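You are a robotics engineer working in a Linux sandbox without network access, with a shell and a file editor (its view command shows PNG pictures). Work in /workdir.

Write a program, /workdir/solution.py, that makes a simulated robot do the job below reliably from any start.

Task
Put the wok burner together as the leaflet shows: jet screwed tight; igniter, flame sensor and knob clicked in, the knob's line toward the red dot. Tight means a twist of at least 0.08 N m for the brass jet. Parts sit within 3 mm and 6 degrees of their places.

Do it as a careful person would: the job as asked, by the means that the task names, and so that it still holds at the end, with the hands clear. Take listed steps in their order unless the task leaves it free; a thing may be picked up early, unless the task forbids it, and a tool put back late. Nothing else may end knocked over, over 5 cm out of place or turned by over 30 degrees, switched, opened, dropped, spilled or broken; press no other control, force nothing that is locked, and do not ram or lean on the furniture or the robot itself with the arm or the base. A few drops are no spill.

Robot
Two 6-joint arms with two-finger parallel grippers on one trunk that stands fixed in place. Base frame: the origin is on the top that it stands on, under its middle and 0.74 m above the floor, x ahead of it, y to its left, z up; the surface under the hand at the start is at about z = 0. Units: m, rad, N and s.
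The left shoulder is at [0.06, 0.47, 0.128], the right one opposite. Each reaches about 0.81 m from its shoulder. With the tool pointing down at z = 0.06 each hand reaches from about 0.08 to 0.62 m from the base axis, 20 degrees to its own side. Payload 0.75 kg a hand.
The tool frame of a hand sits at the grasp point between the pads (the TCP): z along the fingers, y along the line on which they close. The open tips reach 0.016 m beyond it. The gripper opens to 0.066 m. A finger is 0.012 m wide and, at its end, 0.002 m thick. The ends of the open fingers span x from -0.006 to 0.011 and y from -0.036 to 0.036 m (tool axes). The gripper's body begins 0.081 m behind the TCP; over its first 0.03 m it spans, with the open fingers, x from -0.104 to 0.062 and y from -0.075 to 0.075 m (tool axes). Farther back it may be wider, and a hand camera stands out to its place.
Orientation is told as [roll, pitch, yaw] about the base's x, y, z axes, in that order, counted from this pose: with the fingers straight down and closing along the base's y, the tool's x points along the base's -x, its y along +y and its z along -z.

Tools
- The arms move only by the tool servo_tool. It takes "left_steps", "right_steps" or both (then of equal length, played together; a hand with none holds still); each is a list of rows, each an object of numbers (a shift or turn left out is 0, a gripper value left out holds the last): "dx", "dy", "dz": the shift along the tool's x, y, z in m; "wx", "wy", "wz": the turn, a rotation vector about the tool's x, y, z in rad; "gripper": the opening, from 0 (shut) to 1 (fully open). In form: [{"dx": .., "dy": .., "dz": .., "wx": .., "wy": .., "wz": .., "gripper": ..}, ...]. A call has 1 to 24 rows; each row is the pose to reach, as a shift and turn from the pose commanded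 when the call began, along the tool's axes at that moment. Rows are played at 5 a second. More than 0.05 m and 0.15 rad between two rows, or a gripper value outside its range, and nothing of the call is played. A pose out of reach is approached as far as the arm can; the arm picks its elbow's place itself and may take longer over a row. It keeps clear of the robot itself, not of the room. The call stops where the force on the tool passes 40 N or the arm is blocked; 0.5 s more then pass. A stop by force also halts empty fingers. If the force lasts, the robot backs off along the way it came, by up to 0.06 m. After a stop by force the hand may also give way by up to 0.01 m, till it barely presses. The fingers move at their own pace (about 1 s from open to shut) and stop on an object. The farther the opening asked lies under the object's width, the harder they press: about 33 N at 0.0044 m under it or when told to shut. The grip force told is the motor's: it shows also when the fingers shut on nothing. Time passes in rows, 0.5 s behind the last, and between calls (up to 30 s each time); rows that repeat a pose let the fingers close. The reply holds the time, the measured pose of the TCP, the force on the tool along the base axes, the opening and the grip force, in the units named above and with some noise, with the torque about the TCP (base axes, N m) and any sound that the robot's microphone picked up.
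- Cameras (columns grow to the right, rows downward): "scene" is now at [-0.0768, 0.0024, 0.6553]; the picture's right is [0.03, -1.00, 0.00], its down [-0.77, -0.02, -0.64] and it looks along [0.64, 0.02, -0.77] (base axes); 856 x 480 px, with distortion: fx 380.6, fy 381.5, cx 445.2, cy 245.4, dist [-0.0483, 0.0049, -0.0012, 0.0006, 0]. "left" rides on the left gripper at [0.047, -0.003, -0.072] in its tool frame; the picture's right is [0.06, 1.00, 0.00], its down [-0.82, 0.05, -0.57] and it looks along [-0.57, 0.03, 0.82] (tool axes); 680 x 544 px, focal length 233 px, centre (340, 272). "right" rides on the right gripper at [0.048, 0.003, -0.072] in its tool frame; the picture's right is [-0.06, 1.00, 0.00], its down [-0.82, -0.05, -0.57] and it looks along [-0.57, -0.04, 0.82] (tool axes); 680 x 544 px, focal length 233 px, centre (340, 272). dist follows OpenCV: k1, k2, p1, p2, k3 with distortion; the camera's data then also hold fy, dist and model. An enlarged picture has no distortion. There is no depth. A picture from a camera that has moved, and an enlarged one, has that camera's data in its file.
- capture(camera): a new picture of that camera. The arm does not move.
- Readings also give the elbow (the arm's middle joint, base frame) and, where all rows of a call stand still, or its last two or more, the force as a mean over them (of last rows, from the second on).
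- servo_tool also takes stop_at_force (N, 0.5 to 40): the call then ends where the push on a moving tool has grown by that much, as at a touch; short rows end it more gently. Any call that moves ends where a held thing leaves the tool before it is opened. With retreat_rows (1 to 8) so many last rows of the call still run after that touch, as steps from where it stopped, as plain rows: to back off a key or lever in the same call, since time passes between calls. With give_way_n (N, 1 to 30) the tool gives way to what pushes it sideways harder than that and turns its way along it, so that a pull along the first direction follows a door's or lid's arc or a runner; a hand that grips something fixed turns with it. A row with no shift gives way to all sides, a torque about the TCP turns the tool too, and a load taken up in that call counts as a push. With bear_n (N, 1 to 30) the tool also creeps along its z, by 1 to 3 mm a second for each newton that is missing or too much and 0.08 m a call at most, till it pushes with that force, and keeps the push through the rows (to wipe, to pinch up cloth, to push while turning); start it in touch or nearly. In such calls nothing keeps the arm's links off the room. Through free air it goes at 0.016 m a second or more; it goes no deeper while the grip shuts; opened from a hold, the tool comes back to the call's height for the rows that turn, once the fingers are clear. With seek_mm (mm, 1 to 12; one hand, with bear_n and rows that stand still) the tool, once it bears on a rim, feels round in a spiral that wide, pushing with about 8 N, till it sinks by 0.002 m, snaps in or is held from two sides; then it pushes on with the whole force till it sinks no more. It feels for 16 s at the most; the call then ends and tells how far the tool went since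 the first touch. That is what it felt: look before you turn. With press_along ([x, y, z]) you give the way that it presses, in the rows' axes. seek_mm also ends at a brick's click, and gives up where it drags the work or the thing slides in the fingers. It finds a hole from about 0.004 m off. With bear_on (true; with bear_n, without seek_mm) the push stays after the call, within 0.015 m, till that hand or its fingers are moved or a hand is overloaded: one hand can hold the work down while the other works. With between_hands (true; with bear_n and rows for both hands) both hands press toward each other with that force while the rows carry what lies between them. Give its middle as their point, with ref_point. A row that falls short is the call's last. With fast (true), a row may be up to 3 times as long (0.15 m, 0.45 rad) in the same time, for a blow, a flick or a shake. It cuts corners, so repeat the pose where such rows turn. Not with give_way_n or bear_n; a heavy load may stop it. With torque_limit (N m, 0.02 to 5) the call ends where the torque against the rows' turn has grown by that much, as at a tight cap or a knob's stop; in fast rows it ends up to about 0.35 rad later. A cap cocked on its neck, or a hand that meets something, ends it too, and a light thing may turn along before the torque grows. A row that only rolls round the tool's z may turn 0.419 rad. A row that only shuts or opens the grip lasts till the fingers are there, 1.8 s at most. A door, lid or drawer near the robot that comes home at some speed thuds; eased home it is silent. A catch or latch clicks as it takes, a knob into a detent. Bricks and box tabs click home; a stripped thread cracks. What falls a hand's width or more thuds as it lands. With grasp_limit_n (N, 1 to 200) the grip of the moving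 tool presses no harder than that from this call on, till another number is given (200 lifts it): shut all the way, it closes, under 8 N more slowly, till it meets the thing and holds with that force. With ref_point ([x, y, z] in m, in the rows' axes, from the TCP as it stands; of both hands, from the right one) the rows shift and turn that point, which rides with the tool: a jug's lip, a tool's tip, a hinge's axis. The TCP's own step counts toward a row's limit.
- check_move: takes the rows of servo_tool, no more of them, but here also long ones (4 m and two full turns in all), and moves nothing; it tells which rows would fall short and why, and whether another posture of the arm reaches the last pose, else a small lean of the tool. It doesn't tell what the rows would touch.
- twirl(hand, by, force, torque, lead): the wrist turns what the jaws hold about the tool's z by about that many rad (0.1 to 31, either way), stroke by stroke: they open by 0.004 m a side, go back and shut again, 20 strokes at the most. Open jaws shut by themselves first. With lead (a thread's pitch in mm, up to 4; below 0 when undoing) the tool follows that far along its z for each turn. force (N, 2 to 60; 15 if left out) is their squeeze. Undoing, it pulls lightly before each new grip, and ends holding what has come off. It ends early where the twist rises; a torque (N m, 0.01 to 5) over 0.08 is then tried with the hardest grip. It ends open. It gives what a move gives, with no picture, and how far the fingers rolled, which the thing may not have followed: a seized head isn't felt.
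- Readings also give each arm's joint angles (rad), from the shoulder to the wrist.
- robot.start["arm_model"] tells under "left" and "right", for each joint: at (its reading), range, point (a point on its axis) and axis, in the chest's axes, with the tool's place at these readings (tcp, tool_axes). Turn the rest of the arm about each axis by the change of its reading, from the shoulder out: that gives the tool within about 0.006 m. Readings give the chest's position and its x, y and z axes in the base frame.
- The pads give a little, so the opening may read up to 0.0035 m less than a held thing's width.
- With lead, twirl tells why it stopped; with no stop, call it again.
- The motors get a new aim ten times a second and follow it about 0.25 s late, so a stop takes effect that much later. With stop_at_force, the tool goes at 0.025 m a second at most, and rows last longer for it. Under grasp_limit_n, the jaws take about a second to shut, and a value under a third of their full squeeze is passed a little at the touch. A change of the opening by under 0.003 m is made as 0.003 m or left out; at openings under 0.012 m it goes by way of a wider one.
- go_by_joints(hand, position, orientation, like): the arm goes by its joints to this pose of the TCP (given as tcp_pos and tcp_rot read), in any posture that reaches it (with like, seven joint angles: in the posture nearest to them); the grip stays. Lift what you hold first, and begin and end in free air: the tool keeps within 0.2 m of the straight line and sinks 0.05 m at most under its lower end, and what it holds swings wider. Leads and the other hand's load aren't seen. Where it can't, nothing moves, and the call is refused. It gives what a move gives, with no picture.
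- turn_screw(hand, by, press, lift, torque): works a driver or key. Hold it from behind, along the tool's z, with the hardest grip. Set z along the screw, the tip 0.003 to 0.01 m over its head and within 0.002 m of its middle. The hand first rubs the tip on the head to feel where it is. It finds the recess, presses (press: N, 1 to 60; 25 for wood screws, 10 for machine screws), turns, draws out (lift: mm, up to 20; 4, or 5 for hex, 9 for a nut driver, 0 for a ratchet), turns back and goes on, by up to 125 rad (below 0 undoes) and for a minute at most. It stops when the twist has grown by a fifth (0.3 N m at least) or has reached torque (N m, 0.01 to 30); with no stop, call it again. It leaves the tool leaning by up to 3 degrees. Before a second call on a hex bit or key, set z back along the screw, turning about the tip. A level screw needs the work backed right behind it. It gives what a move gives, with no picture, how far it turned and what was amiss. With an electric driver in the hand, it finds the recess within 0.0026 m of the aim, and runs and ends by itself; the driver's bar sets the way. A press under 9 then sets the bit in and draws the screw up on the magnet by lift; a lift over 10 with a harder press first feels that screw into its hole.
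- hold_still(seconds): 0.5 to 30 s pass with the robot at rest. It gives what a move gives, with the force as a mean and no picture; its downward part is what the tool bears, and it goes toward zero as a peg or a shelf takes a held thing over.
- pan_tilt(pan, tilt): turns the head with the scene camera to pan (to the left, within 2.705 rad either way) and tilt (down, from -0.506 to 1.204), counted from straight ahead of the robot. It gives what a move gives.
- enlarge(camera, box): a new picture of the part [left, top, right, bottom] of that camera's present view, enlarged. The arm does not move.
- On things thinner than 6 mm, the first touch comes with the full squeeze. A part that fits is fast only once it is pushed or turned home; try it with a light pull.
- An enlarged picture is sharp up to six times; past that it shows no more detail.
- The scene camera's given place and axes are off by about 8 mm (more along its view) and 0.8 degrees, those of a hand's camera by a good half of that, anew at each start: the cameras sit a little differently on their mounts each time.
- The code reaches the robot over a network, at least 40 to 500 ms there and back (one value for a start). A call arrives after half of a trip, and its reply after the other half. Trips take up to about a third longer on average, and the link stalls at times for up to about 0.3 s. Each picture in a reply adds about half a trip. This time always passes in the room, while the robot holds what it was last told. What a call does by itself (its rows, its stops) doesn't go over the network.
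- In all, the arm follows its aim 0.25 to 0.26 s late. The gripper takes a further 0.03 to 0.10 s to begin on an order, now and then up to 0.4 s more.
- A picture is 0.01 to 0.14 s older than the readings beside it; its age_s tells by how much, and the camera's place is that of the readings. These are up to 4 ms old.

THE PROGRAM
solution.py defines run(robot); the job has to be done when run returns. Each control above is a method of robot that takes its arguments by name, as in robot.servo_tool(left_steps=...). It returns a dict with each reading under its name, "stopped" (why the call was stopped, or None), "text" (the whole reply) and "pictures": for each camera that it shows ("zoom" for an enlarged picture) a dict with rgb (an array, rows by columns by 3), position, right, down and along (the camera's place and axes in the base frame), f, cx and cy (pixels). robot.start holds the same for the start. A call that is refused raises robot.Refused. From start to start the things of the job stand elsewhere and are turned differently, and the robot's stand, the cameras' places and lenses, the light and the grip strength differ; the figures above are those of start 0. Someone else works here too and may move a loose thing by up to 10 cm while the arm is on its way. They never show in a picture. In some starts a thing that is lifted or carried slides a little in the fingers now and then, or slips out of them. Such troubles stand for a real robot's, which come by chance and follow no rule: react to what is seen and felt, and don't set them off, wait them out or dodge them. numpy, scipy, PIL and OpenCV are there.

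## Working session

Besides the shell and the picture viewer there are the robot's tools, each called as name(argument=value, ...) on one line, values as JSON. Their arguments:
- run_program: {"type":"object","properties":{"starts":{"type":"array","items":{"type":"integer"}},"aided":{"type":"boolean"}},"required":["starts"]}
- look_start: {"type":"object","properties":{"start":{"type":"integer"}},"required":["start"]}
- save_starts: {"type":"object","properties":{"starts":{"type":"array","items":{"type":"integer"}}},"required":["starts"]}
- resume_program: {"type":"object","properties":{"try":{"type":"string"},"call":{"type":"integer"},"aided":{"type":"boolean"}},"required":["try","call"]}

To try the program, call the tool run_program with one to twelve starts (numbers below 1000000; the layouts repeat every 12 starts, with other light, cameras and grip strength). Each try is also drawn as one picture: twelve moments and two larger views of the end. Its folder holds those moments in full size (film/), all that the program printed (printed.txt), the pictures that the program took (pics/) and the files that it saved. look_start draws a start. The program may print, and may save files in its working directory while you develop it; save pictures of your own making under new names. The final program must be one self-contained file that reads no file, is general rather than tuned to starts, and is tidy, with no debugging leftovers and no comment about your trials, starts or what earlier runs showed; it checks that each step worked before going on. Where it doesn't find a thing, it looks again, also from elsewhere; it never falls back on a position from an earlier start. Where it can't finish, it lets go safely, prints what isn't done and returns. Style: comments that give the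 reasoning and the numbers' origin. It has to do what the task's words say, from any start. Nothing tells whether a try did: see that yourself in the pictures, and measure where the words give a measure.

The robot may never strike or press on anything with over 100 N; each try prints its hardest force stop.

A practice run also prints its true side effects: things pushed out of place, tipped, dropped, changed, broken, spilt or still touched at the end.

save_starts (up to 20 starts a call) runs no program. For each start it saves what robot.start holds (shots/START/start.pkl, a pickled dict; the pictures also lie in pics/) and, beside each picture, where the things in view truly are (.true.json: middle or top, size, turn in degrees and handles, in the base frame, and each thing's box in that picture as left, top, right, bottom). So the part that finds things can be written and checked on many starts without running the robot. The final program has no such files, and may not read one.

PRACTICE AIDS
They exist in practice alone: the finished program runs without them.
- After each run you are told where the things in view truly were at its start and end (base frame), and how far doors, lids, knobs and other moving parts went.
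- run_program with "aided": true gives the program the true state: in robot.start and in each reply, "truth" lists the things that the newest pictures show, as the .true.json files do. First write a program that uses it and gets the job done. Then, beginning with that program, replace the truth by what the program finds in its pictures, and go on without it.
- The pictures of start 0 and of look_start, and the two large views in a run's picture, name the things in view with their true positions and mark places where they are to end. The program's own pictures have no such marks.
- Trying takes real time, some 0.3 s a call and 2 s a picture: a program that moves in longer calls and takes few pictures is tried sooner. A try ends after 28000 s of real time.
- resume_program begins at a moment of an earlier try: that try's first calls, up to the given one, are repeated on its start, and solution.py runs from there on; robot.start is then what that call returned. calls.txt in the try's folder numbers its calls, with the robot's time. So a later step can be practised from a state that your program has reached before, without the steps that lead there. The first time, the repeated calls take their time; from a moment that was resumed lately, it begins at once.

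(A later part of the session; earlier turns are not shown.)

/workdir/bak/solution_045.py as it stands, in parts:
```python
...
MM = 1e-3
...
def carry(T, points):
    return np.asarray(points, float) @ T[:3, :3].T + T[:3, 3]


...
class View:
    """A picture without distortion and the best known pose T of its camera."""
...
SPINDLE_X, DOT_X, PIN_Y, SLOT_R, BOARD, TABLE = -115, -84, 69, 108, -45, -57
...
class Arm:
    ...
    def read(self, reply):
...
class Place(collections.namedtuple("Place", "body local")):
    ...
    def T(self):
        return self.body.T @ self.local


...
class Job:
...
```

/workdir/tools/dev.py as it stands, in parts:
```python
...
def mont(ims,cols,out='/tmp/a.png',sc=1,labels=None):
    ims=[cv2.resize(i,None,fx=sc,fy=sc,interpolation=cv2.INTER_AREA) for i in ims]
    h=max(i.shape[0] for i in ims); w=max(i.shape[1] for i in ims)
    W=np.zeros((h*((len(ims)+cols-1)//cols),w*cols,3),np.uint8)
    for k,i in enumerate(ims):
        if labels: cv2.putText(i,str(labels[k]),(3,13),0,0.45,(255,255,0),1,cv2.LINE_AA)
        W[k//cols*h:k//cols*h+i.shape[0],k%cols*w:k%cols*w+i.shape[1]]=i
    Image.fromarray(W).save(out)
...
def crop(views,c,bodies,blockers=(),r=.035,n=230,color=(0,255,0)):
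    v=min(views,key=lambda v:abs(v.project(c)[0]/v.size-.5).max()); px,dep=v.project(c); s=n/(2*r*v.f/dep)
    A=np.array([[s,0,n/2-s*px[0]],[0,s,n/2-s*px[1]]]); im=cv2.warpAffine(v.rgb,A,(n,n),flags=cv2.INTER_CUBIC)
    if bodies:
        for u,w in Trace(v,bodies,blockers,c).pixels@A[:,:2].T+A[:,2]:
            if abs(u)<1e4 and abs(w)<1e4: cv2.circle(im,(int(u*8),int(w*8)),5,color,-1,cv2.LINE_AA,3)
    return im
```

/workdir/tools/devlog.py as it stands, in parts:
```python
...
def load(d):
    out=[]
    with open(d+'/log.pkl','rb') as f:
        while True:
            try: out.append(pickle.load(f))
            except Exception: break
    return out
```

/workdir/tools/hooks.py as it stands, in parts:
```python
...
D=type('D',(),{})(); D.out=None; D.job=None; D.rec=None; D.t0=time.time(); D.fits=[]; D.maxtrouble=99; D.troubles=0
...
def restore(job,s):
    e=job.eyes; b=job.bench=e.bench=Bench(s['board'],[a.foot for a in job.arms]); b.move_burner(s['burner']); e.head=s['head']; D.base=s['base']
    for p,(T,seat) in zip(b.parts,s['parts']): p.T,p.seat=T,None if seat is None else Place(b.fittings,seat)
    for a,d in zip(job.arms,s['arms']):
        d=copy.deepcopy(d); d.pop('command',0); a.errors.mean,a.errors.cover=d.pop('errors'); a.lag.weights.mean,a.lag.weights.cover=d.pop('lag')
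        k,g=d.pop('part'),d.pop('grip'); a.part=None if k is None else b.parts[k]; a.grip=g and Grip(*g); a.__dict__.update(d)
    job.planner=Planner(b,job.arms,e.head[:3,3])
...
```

run_program(starts=[2423,2471,2411,2447,2519,215,2495,2507,2483], aided=true)

```text
start 2423: the program ran to its end; ended at 143 s after 128 calls; force stops 0; side effects: none; picture: runs/047_start2423/film.png
truly, at the start (base frame, m): grey mixing tube middle [0.268, 0.142, 0.015], turned -45.0 degrees; grey burner head middle [0.389, 0.184, 0.014], turned -165.0 degrees; large brass flame ring middle [0.417, 0.337, 0.009], turned 180.0 degrees; black cover ring middle [0.265, 0.359, 0.008], turned 96.0 degrees; small brass crown middle [0.326, -0.237, 0.011], turned -86.0 degrees; black centre disc middle [0.561, -0.435, -0.001], turned 59.0 degrees; black pan support arm middle [0.455, -0.218, 0.041], turned 4.0 degrees; black pan support arm middle [0.459, -0.278, 0.041], turned 4.0 degrees; black pan support arm middle [0.463, -0.338, 0.041], turned 4.0 degrees; black pan support arm middle [0.467, -0.398, 0.041], turned 4.0 degrees; green bezel middle [0.343, -0.411, 0.013], turned -86.0 degrees; brass jet middle [0.205, -0.309, 0.011], turned 73.0 degrees; white igniter middle [0.212, -0.233, 0.008], turned -43.0 degrees; copper flame sensor middle [0.154, -0.372, -0.004], turned -178.0 degrees; black control knob middle [0.232, -0.47, 0.013], turned -76.0 degrees; steel burner base middle [0.346, -0.035, 0.034], turned -86.0 degrees
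truly, at the end (base frame, m): grey mixing tube middle [0.268, 0.142, 0.015], turned -45.0 degrees; grey burner head middle [0.389, 0.184, 0.014], turned -165.0 degrees; large brass flame ring middle [0.417, 0.337, 0.009], turned 180.0 degrees; black cover ring middle [0.265, 0.359, 0.008], turned 96.0 degrees; small brass crown middle [0.326, -0.237, 0.011], turned -86.0 degrees; black centre disc middle [0.561, -0.435, -0.001], turned 59.0 degrees; black pan support arm middle [0.455, -0.218, 0.041], turned 4.0 degrees; black pan support arm middle [0.459, -0.278, 0.041], turned 4.0 degrees; black pan support arm middle [0.463, -0.338, 0.041], turned 4.0 degrees; black pan support arm middle [0.467, -0.398, 0.041], turned 4.0 degrees; green bezel middle [0.343, -0.411, 0.013], turned -86.0 degrees; brass jet middle [0.205, -0.309, 0.011], turned 73.0 degrees; white igniter middle [0.212, -0.233, 0.008], turned -43.0 degrees; copper flame sensor middle [0.154, -0.372, -0.004], turned -178.0 degrees; black control knob middle [0.232, -0.47, 0.013], turned -76.0 degrees; cherry parts board middle [0.347, -0.035, 0.003], turned -86.0 degrees

start 2471: the program ran to its end; ended at 123 s after 145 calls; force stops 0; side effects: none; picture: runs/047_start2471/film.png
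truly, at the start (base frame, m): grey mixing tube middle [0.268, 0.142, 0.015], turned -45.0 degrees; grey burner head middle [0.389, 0.184, 0.014], turned -165.0 degrees; large brass flame ring middle [0.417, 0.337, 0.009], turned 180.0 degrees; black cover ring middle [0.265, 0.359, 0.008], turned 96.0 degrees; small brass crown middle [0.326, -0.237, 0.011], turned -86.0 degrees; black centre disc middle [0.561, -0.435, 0.0], turned 59.0 degrees; black pan support arm middle [0.455, -0.218, 0.041], turned 4.0 degrees; black pan support arm middle [0.459, -0.278, 0.041], turned 4.0 degrees; black pan support arm middle [0.463, -0.338, 0.041], turned 4.0 degrees; black pan support arm middle [0.467, -0.398, 0.041], turned 4.0 degrees; green bezel middle [0.343, -0.411, 0.013], turned -86.0 degrees; brass jet middle [0.205, -0.309, 0.011], turned 73.0 degrees; white igniter middle [0.212, -0.233, 0.008], turned -43.0 degrees; copper flame sensor middle [0.154, -0.372, -0.004], turned -178.0 degrees; black control knob middle [0.232, -0.47, 0.013], turned -76.0 degrees; steel burner base middle [0.346, -0.035, 0.034], turned -86.0 degrees
truly, at the end (base frame, m): grey mixing tube middle [0.268, 0.142, 0.015], turned -45.0 degrees; grey burner head middle [0.389, 0.184, 0.014], turned -165.0 degrees; large brass flame ring middle [0.417, 0.337, 0.009], turned 180.0 degrees; black cover ring middle [0.265, 0.359, 0.008], turned 96.0 degrees; small brass crown middle [0.326, -0.237, 0.011], turned -86.0 degrees; black centre disc middle [0.561, -0.435, 0.0], turned 59.0 degrees; black pan support arm middle [0.455, -0.218, 0.041], turned 4.0 degrees; black pan support arm middle [0.459, -0.278, 0.041], turned 4.0 degrees; black pan support arm middle [0.463, -0.338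, 0.041], turned 4.0 degrees; black pan support arm middle [0.467, -0.398, 0.041], turned 4.0 degrees; green bezel middle [0.343, -0.411, 0.013], turned -86.0 degrees; brass jet middle [0.205, -0.309, 0.011], turned 73.0 degrees; white igniter middle [0.212, -0.233, 0.008], turned -43.0 degrees; copper flame sensor middle [0.154, -0.372, -0.004], turned -178.0 degrees; black control knob middle [0.232, -0.47, 0.013], turned -76.0 degrees; cherry parts board middle [0.347, -0.035, 0.003], turned -86.0 degrees

start 2411: the program ran to its end; ended at 114 s after 114 calls; force stops 0; side effects: none; picture: runs/047_start2411/film.png
truly, at the start (base frame, m): grey mixing tube middle [0.268, 0.142, 0.016], turned -45.0 degrees; grey burner head middle [0.389, 0.184, 0.014], turned -165.0 degrees; large brass flame ring middle [0.417, 0.337, 0.009], turned 180.0 degrees; black cover ring middle [0.265, 0.359, 0.009], turned 96.0 degrees; small brass crown middle [0.326, -0.237, 0.012], turned -86.0 degrees; black centre disc middle [0.561, -0.435, 0.0], turned 59.0 degrees; black pan support arm middle [0.455, -0.218, 0.042], turned 4.0 degrees; black pan support arm middle [0.459, -0.278, 0.042], turned 4.0 degrees; black pan support arm middle [0.463, -0.338, 0.042], turned 4.0 degrees; black pan support arm middle [0.467, -0.398, 0.042], turned 4.0 degrees; green bezel middle [0.343, -0.411, 0.013], turned -86.0 degrees; brass jet middle [0.205, -0.309, 0.011], turned 73.0 degrees; white igniter middle [0.212, -0.233, 0.009], turned -43.0 degrees; copper flame sensor middle [0.154, -0.372, -0.003], turned -178.0 degrees; black control knob middle [0.232, -0.47, 0.014], turned -76.0 degrees; steel burner base middle [0.346, -0.035, 0.035], turned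 -86.0 degrees
truly, at the end (base frame, m): grey mixing tube middle [0.268, 0.142, 0.016], turned -45.0 degrees; grey burner head middle [0.389, 0.184, 0.014], turned -165.0 degrees; large brass flame ring middle [0.417, 0.337, 0.009], turned 180.0 degrees; black cover ring middle [0.265, 0.359, 0.009], turned 96.0 degrees; small brass crown middle [0.326, -0.237, 0.012], turned -86.0 degrees; black centre disc middle [0.561, -0.435, 0.0], turned 59.0 degrees; black pan support arm middle [0.455, -0.218, 0.042], turned 4.0 degrees; black pan support arm middle [0.459, -0.278, 0.042], turned 4.0 degrees; black pan support arm middle [0.463, -0.338, 0.042], turned 4.0 degrees; black pan support arm middle [0.467, -0.398, 0.042], turned 4.0 degrees; green bezel middle [0.343, -0.411, 0.013], turned -86.0 degrees; brass jet middle [0.205, -0.309, 0.011], turned 73.0 degrees; white igniter middle [0.212, -0.233, 0.009], turned -43.0 degrees; copper flame sensor middle [0.154, -0.372, -0.003], turned -178.0 degrees; black control knob middle [0.232, -0.47, 0.014], turned -76.0 degrees; cherry parts board middle [0.347, -0.035, 0.004], turned -86.0 degrees

start 2447: the program ran to its end; ended at 150 s after 159 calls; force stops 0; side effects: none; picture: runs/047_start2447/film.png
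truly, at the start (base frame, m): grey mixing tube middle [0.268, 0.142, 0.016], turned -45.0 degrees; grey burner head middle [0.389, 0.184, 0.015], turned -165.0 degrees; large brass flame ring middle [0.417, 0.337, 0.01], turned 180.0 degrees; black cover ring middle [0.265, 0.359, 0.009], turned 96.0 degrees; small brass crown middle [0.326, -0.237, 0.012], turned -86.0 degrees; black centre disc middle [0.561, -0.435, 0.001], turned 59.0 degrees; black pan support arm middle [0.455, -0.218, 0.042], turned 4.0 degrees; black pan support arm middle [0.459, -0.278, 0.042], turned 4.0 degrees; black pan support arm middle [0.463, -0.338, 0.042], turned 4.0 degrees; black pan support arm middle [0.467, -0.398, 0.042], turned 4.0 degrees; green bezel middle [0.343, -0.411, 0.014], turned -86.0 degrees; brass jet middle [0.205, -0.309, 0.012], turned 73.0 degrees; white igniter middle [0.212, -0.233, 0.009], turned -43.0 degrees; copper flame sensor middle [0.154, -0.372, -0.003], turned -178.0 degrees; black control knob middle [0.232, -0.47, 0.014], turned -76.0 degrees; steel burner base middle [0.346, -0.035, 0.035], turned -86.0 degrees
truly, at the end (base frame, m): grey mixing tube middle [0.268, 0.142, 0.016], turned -45.0 degrees; grey burner head middle [0.389, 0.184, 0.015], turned -165.0 degrees; large brass flame ring middle [0.417, 0.337, 0.01], turned 180.0 degrees; black cover ring middle [0.265, 0.359, 0.009], turned 96.0 degrees; small brass crown middle [0.326, -0.237, 0.012], turned -86.0 degrees; black centre disc middle [0.561, -0.435, 0.001], turned 59.0 degrees; black pan support arm middle [0.455, -0.218, 0.042], turned 4.0 degrees; black pan support arm middle [0.459, -0.278, 0.042], turned 4.0 degrees; black pan support arm middle [0.463,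 -0.338, 0.042], turned 4.0 degrees; black pan support arm middle [0.467, -0.398, 0.042], turned 4.0 degrees; green bezel middle [0.343, -0.411, 0.014], turned -86.0 degrees; brass jet middle [0.205, -0.309, 0.012], turned 73.0 degrees; white igniter middle [0.212, -0.233, 0.009], turned -43.0 degrees; copper flame sensor middle [0.154, -0.372, -0.003], turned -178.0 degrees; black control knob middle [0.232, -0.47, 0.014], turned -76.0 degrees; cherry parts board middle [0.347, -0.035, 0.004], turned -86.0 degrees

start 2519: the program ran to its end; ended at 161 s after 134 calls; force stops 0; side effects: none; picture: runs/047_start2519/film.png
truly, at the start (base frame, m): grey mixing tube middle [0.268, 0.142, 0.016], turned -45.0 degrees; grey burner head middle [0.389, 0.184, 0.015], turned -165.0 degrees; large brass flame ring middle [0.417, 0.337, 0.01], turned 180.0 degrees; black cover ring middle [0.265, 0.359, 0.009], turned 96.0 degrees; small brass crown middle [0.326, -0.237, 0.012], turned -86.0 degrees; black centre disc middle [0.561, -0.435, 0.0], turned 59.0 degrees; black pan support arm middle [0.455, -0.218, 0.042], turned 4.0 degrees; black pan support arm middle [0.459, -0.278, 0.042], turned 4.0 degrees; black pan support arm middle [0.463, -0.338, 0.042], turned 4.0 degrees; black pan support arm middle [0.467, -0.398, 0.042], turned 4.0 degrees; green bezel middle [0.343, -0.411, 0.014], turned -86.0 degrees; brass jet middle [0.205, -0.309, 0.012], turned 73.0 degrees; white igniter middle [0.212, -0.233, 0.009], turned -43.0 degrees; copper flame sensor middle [0.154, -0.372, -0.003], turned -178.0 degrees; black control knob middle [0.232, -0.47, 0.014], turned -76.0 degrees; steel burner base middle [0.346, -0.035, 0.035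], turned -86.0 degrees
truly, at the end (base frame, m): grey mixing tube middle [0.268, 0.142, 0.016], turned -45.0 degrees; grey burner head middle [0.389, 0.184, 0.015], turned -165.0 degrees; large brass flame ring middle [0.417, 0.337, 0.01], turned 180.0 degrees; black cover ring middle [0.265, 0.359, 0.009], turned 96.0 degrees; small brass crown middle [0.326, -0.237, 0.012], turned -86.0 degrees; black centre disc middle [0.561, -0.435, 0.0], turned 59.0 degrees; black pan support arm middle [0.455, -0.218, 0.042], turned 4.0 degrees; black pan support arm middle [0.459, -0.278, 0.042], turned 4.0 degrees; black pan support arm middle [0.463, -0.338, 0.042], turned 4.0 degrees; black pan support arm middle [0.467, -0.398, 0.042], turned 4.0 degrees; green bezel middle [0.343, -0.411, 0.014], turned -86.0 degrees; brass jet middle [0.205, -0.309, 0.012], turned 73.0 degrees; white igniter middle [0.212, -0.233, 0.009], turned -43.0 degrees; copper flame sensor middle [0.154, -0.372, -0.003], turned -178.0 degrees; black control knob middle [0.232, -0.47, 0.014], turned -76.0 degrees; cherry parts board middle [0.347, -0.035, 0.004], turned -86.0 degrees

start 215: the program ran to its end; ended at 134 s after 122 calls; force stops 0; side effects: none; picture: runs/047_start215/film.png
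truly, at the start (base frame, m): grey mixing tube middle [0.268, 0.142, 0.017], turned -45.0 degrees; grey burner head middle [0.389, 0.184, 0.015], turned -165.0 degrees; large brass flame ring middle [0.417, 0.337, 0.01], turned 180.0 degrees; black cover ring middle [0.265, 0.359, 0.01], turned 96.0 degrees; small brass crown middle [0.326, -0.237, 0.013], turned -86.0 degrees; black centre disc middle [0.561, -0.435, 0.001], turned 59.0 degrees; black pan support arm middle [0.455, -0.218, 0.043], turned 4.0 degrees; black pan support arm middle [0.459, -0.278, 0.043], turned 4.0 degrees; black pan support arm middle [0.463, -0.338, 0.043], turned 4.0 degrees; black pan support arm middle [0.467, -0.398, 0.043], turned 4.0 degrees; green bezel middle [0.343, -0.411, 0.014], turned -86.0 degrees; brass jet middle [0.205, -0.309, 0.012], turned 73.0 degrees; white igniter middle [0.212, -0.233, 0.01], turned -43.0 degrees; copper flame sensor middle [0.154, -0.372, -0.002], turned -178.0 degrees; black control knob middle [0.232, -0.47, 0.015], turned -76.0 degrees; steel burner base middle [0.346, -0.035, 0.036], turned -86.0 degrees
truly, at the end (base frame, m): grey mixing tube middle [0.268, 0.142, 0.017], turned -45.0 degrees; grey burner head middle [0.389, 0.184, 0.015], turned -165.0 degrees; large brass flame ring middle [0.417, 0.337, 0.01], turned 180.0 degrees; black cover ring middle [0.265, 0.359, 0.01], turned 96.0 degrees; small brass crown middle [0.326, -0.237, 0.013], turned -86.0 degrees; black centre disc middle [0.561, -0.435, 0.001], turned 59.0 degrees; black pan support arm middle [0.455, -0.218, 0.043], turned 4.0 degrees; black pan support arm middle [0.459, -0.278, 0.043], turned 4.0 degrees; black pan support arm middle [0.463, -0.338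, 0.043], turned 4.0 degrees; black pan support arm middle [0.467, -0.398, 0.043], turned 4.0 degrees; green bezel middle [0.343, -0.411, 0.014], turned -86.0 degrees; brass jet middle [0.205, -0.309, 0.012], turned 73.0 degrees; white igniter middle [0.212, -0.233, 0.01], turned -43.0 degrees; copper flame sensor middle [0.154, -0.372, -0.002], turned -178.0 degrees; black control knob middle [0.232, -0.47, 0.015], turned -76.0 degrees; cherry parts board middle [0.347, -0.035, 0.005], turned -86.0 degrees

start 2495: the program ran to its end; ended at 140 s after 151 calls; force stops 0; side effects: none; picture: runs/047_start2495/film.png
truly, at the start (base frame, m): grey mixing tube middle [0.268, 0.142, 0.018], turned -45.0 degrees; grey burner head middle [0.389, 0.184, 0.016], turned -165.0 degrees; large brass flame ring middle [0.417, 0.337, 0.011], turned 180.0 degrees; black cover ring middle [0.265, 0.359, 0.011], turned 96.0 degrees; small brass crown middle [0.326, -0.237, 0.014], turned -86.0 degrees; black centre disc middle [0.561, -0.435, 0.002], turned 59.0 degrees; black pan support arm middle [0.455, -0.218, 0.044], turned 4.0 degrees; black pan support arm middle [0.459, -0.278, 0.044], turned 4.0 degrees; black pan support arm middle [0.463, -0.338, 0.044], turned 4.0 degrees; black pan support arm middle [0.467, -0.398, 0.044], turned 4.0 degrees; green bezel middle [0.343, -0.411, 0.015], turned -86.0 degrees; brass jet middle [0.205, -0.309, 0.013], turned 73.0 degrees; white igniter middle [0.212, -0.233, 0.011], turned -43.0 degrees; copper flame sensor middle [0.154, -0.372, -0.001], turned -178.0 degrees; black control knob middle [0.232, -0.47, 0.016], turned -76.0 degrees; steel burner base middle [0.346, -0.035, 0.037], turned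 -86.0 degrees
truly, at the end (base frame, m): grey mixing tube middle [0.268, 0.142, 0.018], turned -45.0 degrees; grey burner head middle [0.389, 0.184, 0.016], turned -165.0 degrees; large brass flame ring middle [0.417, 0.337, 0.011], turned 180.0 degrees; black cover ring middle [0.265, 0.359, 0.011], turned 96.0 degrees; small brass crown middle [0.326, -0.237, 0.014], turned -86.0 degrees; black centre disc middle [0.561, -0.435, 0.002], turned 59.0 degrees; black pan support arm middle [0.455, -0.218, 0.044], turned 4.0 degrees; black pan support arm middle [0.459, -0.278, 0.044], turned 4.0 degrees; black pan support arm middle [0.463, -0.338, 0.044], turned 4.0 degrees; black pan support arm middle [0.467, -0.398, 0.044], turned 4.0 degrees; green bezel middle [0.343, -0.411, 0.015], turned -86.0 degrees; brass jet middle [0.205, -0.309, 0.013], turned 73.0 degrees; white igniter middle [0.212, -0.233, 0.011], turned -43.0 degrees; copper flame sensor middle [0.154, -0.372, -0.001], turned -178.0 degrees; black control knob middle [0.232, -0.47, 0.016], turned -76.0 degrees; cherry parts board middle [0.347, -0.035, 0.006], turned -86.0 degrees

start 2507: the program ran to its end; ended at 159 s after 132 calls; force stops 0; side effects: none; picture: runs/047_start2507/film.png
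truly, at the start (base frame, m): grey mixing tube middle [0.268, 0.142, 0.02], turned -45.0 degrees; grey burner head middle [0.389, 0.184, 0.019], turned -165.0 degrees; large brass flame ring middle [0.417, 0.337, 0.013], turned 180.0 degrees; black cover ring middle [0.265, 0.359, 0.013], turned 96.0 degrees; small brass crown middle [0.326, -0.237, 0.016], turned -86.0 degrees; black centre disc middle [0.561, -0.435, 0.004], turned 59.0 degrees; black pan support arm middle [0.455, -0.218, 0.046], turned 4.0 degrees; black pan support arm middle [0.459, -0.278, 0.046], turned 4.0 degrees; black pan support arm middle [0.463, -0.338, 0.046], turned 4.0 degrees; black pan support arm middle [0.467, -0.398, 0.046], turned 4.0 degrees; green bezel middle [0.343, -0.411, 0.017], turned -86.0 degrees; brass jet middle [0.205, -0.309, 0.015], turned 73.0 degrees; white igniter middle [0.212, -0.233, 0.013], turned -43.0 degrees; copper flame sensor middle [0.154, -0.372, 0.001], turned -178.0 degrees; black control knob middle [0.232, -0.47, 0.018], turned -76.0 degrees; steel burner base middle [0.346, -0.035, 0.039], turned -86.0 degrees
truly, at the end (base frame, m): grey mixing tube middle [0.268, 0.142, 0.02], turned -45.0 degrees; grey burner head middle [0.389, 0.184, 0.019], turned -165.0 degrees; large brass flame ring middle [0.417, 0.337, 0.013], turned 180.0 degrees; black cover ring middle [0.265, 0.359, 0.013], turned 96.0 degrees; small brass crown middle [0.326, -0.237, 0.016], turned -86.0 degrees; black centre disc middle [0.561, -0.435, 0.004], turned 59.0 degrees; black pan support arm middle [0.455, -0.218, 0.046], turned 4.0 degrees; black pan support arm middle [0.459, -0.278, 0.046], turned 4.0 degrees; black pan support arm middle [0.463, -0.338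, 0.046], turned 4.0 degrees; black pan support arm middle [0.467, -0.398, 0.046], turned 4.0 degrees; green bezel middle [0.343, -0.411, 0.017], turned -86.0 degrees; brass jet middle [0.205, -0.309, 0.015], turned 73.0 degrees; white igniter middle [0.212, -0.233, 0.013], turned -43.0 degrees; copper flame sensor middle [0.154, -0.372, 0.001], turned -178.0 degrees; black control knob middle [0.232, -0.47, 0.018], turned -76.0 degrees; cherry parts board middle [0.347, -0.035, 0.008], turned -86.0 degrees

start 2483: the program ran to its end; ended at 114 s after 123 calls; force stops 0; side effects: none; picture: runs/047_start2483/film.png
truly, at the start (base frame, m): grey mixing tube middle [0.268, 0.142, 0.023], turned -45.0 degrees; grey burner head middle [0.389, 0.184, 0.022], turned -165.0 degrees; large brass flame ring middle [0.417, 0.336, 0.017], turned 180.0 degrees; black cover ring middle [0.265, 0.359, 0.016], turned 96.0 degrees; small brass crown middle [0.326, -0.237, 0.019], turned -86.0 degrees; black centre disc middle [0.561, -0.435, 0.007], turned 59.0 degrees; black pan support arm middle [0.455, -0.218, 0.049], turned 4.0 degrees; black pan support arm middle [0.459, -0.278, 0.049], turned 4.0 degrees; black pan support arm middle [0.463, -0.338, 0.049], turned 4.0 degrees; black pan support arm middle [0.467, -0.398, 0.049], turned 4.0 degrees; green bezel middle [0.343, -0.411, 0.021], turned -86.0 degrees; brass jet middle [0.205, -0.309, 0.019], turned 73.0 degrees; white igniter middle [0.212, -0.233, 0.016], turned -43.0 degrees; copper flame sensor middle [0.154, -0.372, 0.004], turned -178.0 degrees; black control knob middle [0.231, -0.47, 0.021], turned -76.0 degrees; steel burner base middle [0.346, -0.035, 0.042], turned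 -86.0 degrees
truly, at the end (base frame, m): grey mixing tube middle [0.268, 0.142, 0.023], turned -45.0 degrees; grey burner head middle [0.389, 0.184, 0.022], turned -165.0 degrees; large brass flame ring middle [0.417, 0.336, 0.017], turned 180.0 degrees; black cover ring middle [0.265, 0.359, 0.016], turned 96.0 degrees; small brass crown middle [0.326, -0.237, 0.019], turned -86.0 degrees; black centre disc middle [0.561, -0.435, 0.007], turned 59.0 degrees; black pan support arm middle [0.455, -0.218, 0.049], turned 4.0 degrees; black pan support arm middle [0.459, -0.278, 0.049], turned 4.0 degrees; black pan support arm middle [0.463, -0.338, 0.049], turned 4.0 degrees; black pan support arm middle [0.467, -0.398, 0.049], turned 4.0 degrees; green bezel middle [0.343, -0.411, 0.021], turned -86.0 degrees; brass jet middle [0.205, -0.309, 0.019], turned 73.0 degrees; white igniter middle [0.212, -0.233, 0.016], turned -43.0 degrees; copper flame sensor middle [0.154, -0.372, 0.004], turned -178.0 degrees; black control knob middle [0.231, -0.47, 0.021], turned -76.0 degrees; cherry parts board middle [0.347, -0.035, 0.011], turned -86.0 degrees
```

```bash
cd /workdir && cp bak/solution_045.py solution.py && cat > tools/plates.py <<'E'
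__name__='x'; exec(open('/workdir/tools/replay.py').read())
PL=[2423,2471,2411,2447,2519,215,2495,2507,2483]
def pcase(n):
    c=pickle.load(open(f'/workdir/runs/047_start{n}/plate.pkl','rb')); R=type('R',(),{})(); R.start=c['start']; R.n=0; R.t=0; R.truth=None; D.robot=R; D.out=open('/dev/null','w'); D.job=job=Job(R); restore(job,c['s'])
    return job,c
E
python - <<'E'
exec(open('tools/plates.py').read())
ims=[];lab=[]
for n in PL:
    job,c=pcase(n); p=job.bench.parts[2]; ctr=carry(c['T'],p.middle)
    print(n,None if c['found'] is None else ((carry(c['found'],p.middle)-ctr)/MM).round(), 'table',(job.bench.stands.T[2,3]/MM+TABLE).round(1),[(a.errors.mean[:3]*8).round(1) for a in job.arms], (job.bench.stands.T[:3,3]-D.base)/MM)
    vs=[View(*c['head'])]+[View(*h[0]) for h in c['hand']]
    ims.append(np.vstack([crop([v],ctr,[],r=.03,n=200) for v in vs[:3]])); lab.append(n)
mont(ims,9,labels=lab)
E
```

```text
2423 [-1.  1.  0.] table -5.1 [array([-16.4,  -4.4,   2.3]), array([-6.2, -4.4,  5.1])] [-12.16  -5.31   4.95]
2471 [334.  -8.  18.] table -5.8 [array([-10.9,   3. ,   1.8]), array([4.6, 3.2, 3.5])] [-3.25  4.74  4.15]
2411 [-4.  3.  0.] table -6.9 [array([ 7.2, -2.1,  1.2]), array([10.1, -2.9,  3.1])] [ 8.83 -6.07  2.14]
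2447 [-9. 11.  0.] table 13.5 [array([ 1.6,  2.4, 17.2]), array([11.6,  2.5, 19.4])] [ 6.06  1.72 22.53]
2519 None table -11.2 [array([-12.7,  -5.2,  -3.4]), array([-0.2, -5.9, -1.3])] [-7.16 -5.73 -2.17]
215 [-3.  4. -0.] table -23.8 [array([  3.3,   8.7, -12.9]), array([ 10. ,   8.6, -12.3])] [  7.36   7.54 -15.83]
2495 [ 2.  0. -0.] table -13.7 [array([-9.2,  2.7, -6.8]), array([ 9.2,  2.6, -4.4])] [ 0.61  4.96 -6.66]
2507 [-2.  1. -0.] table -2.3 [array([-15. ,   0.6,   1.1]), array([-6.2,  0.6,  2.5])] [-11.66  -0.66   2.7 ]
2483 [-1.  0. -0.] table -5.9 [array([-10.4, -10.6,  -4.6]), array([  0.4, -10.9,  -2.8])] [ -4.64 -12.34  -3.94]
```

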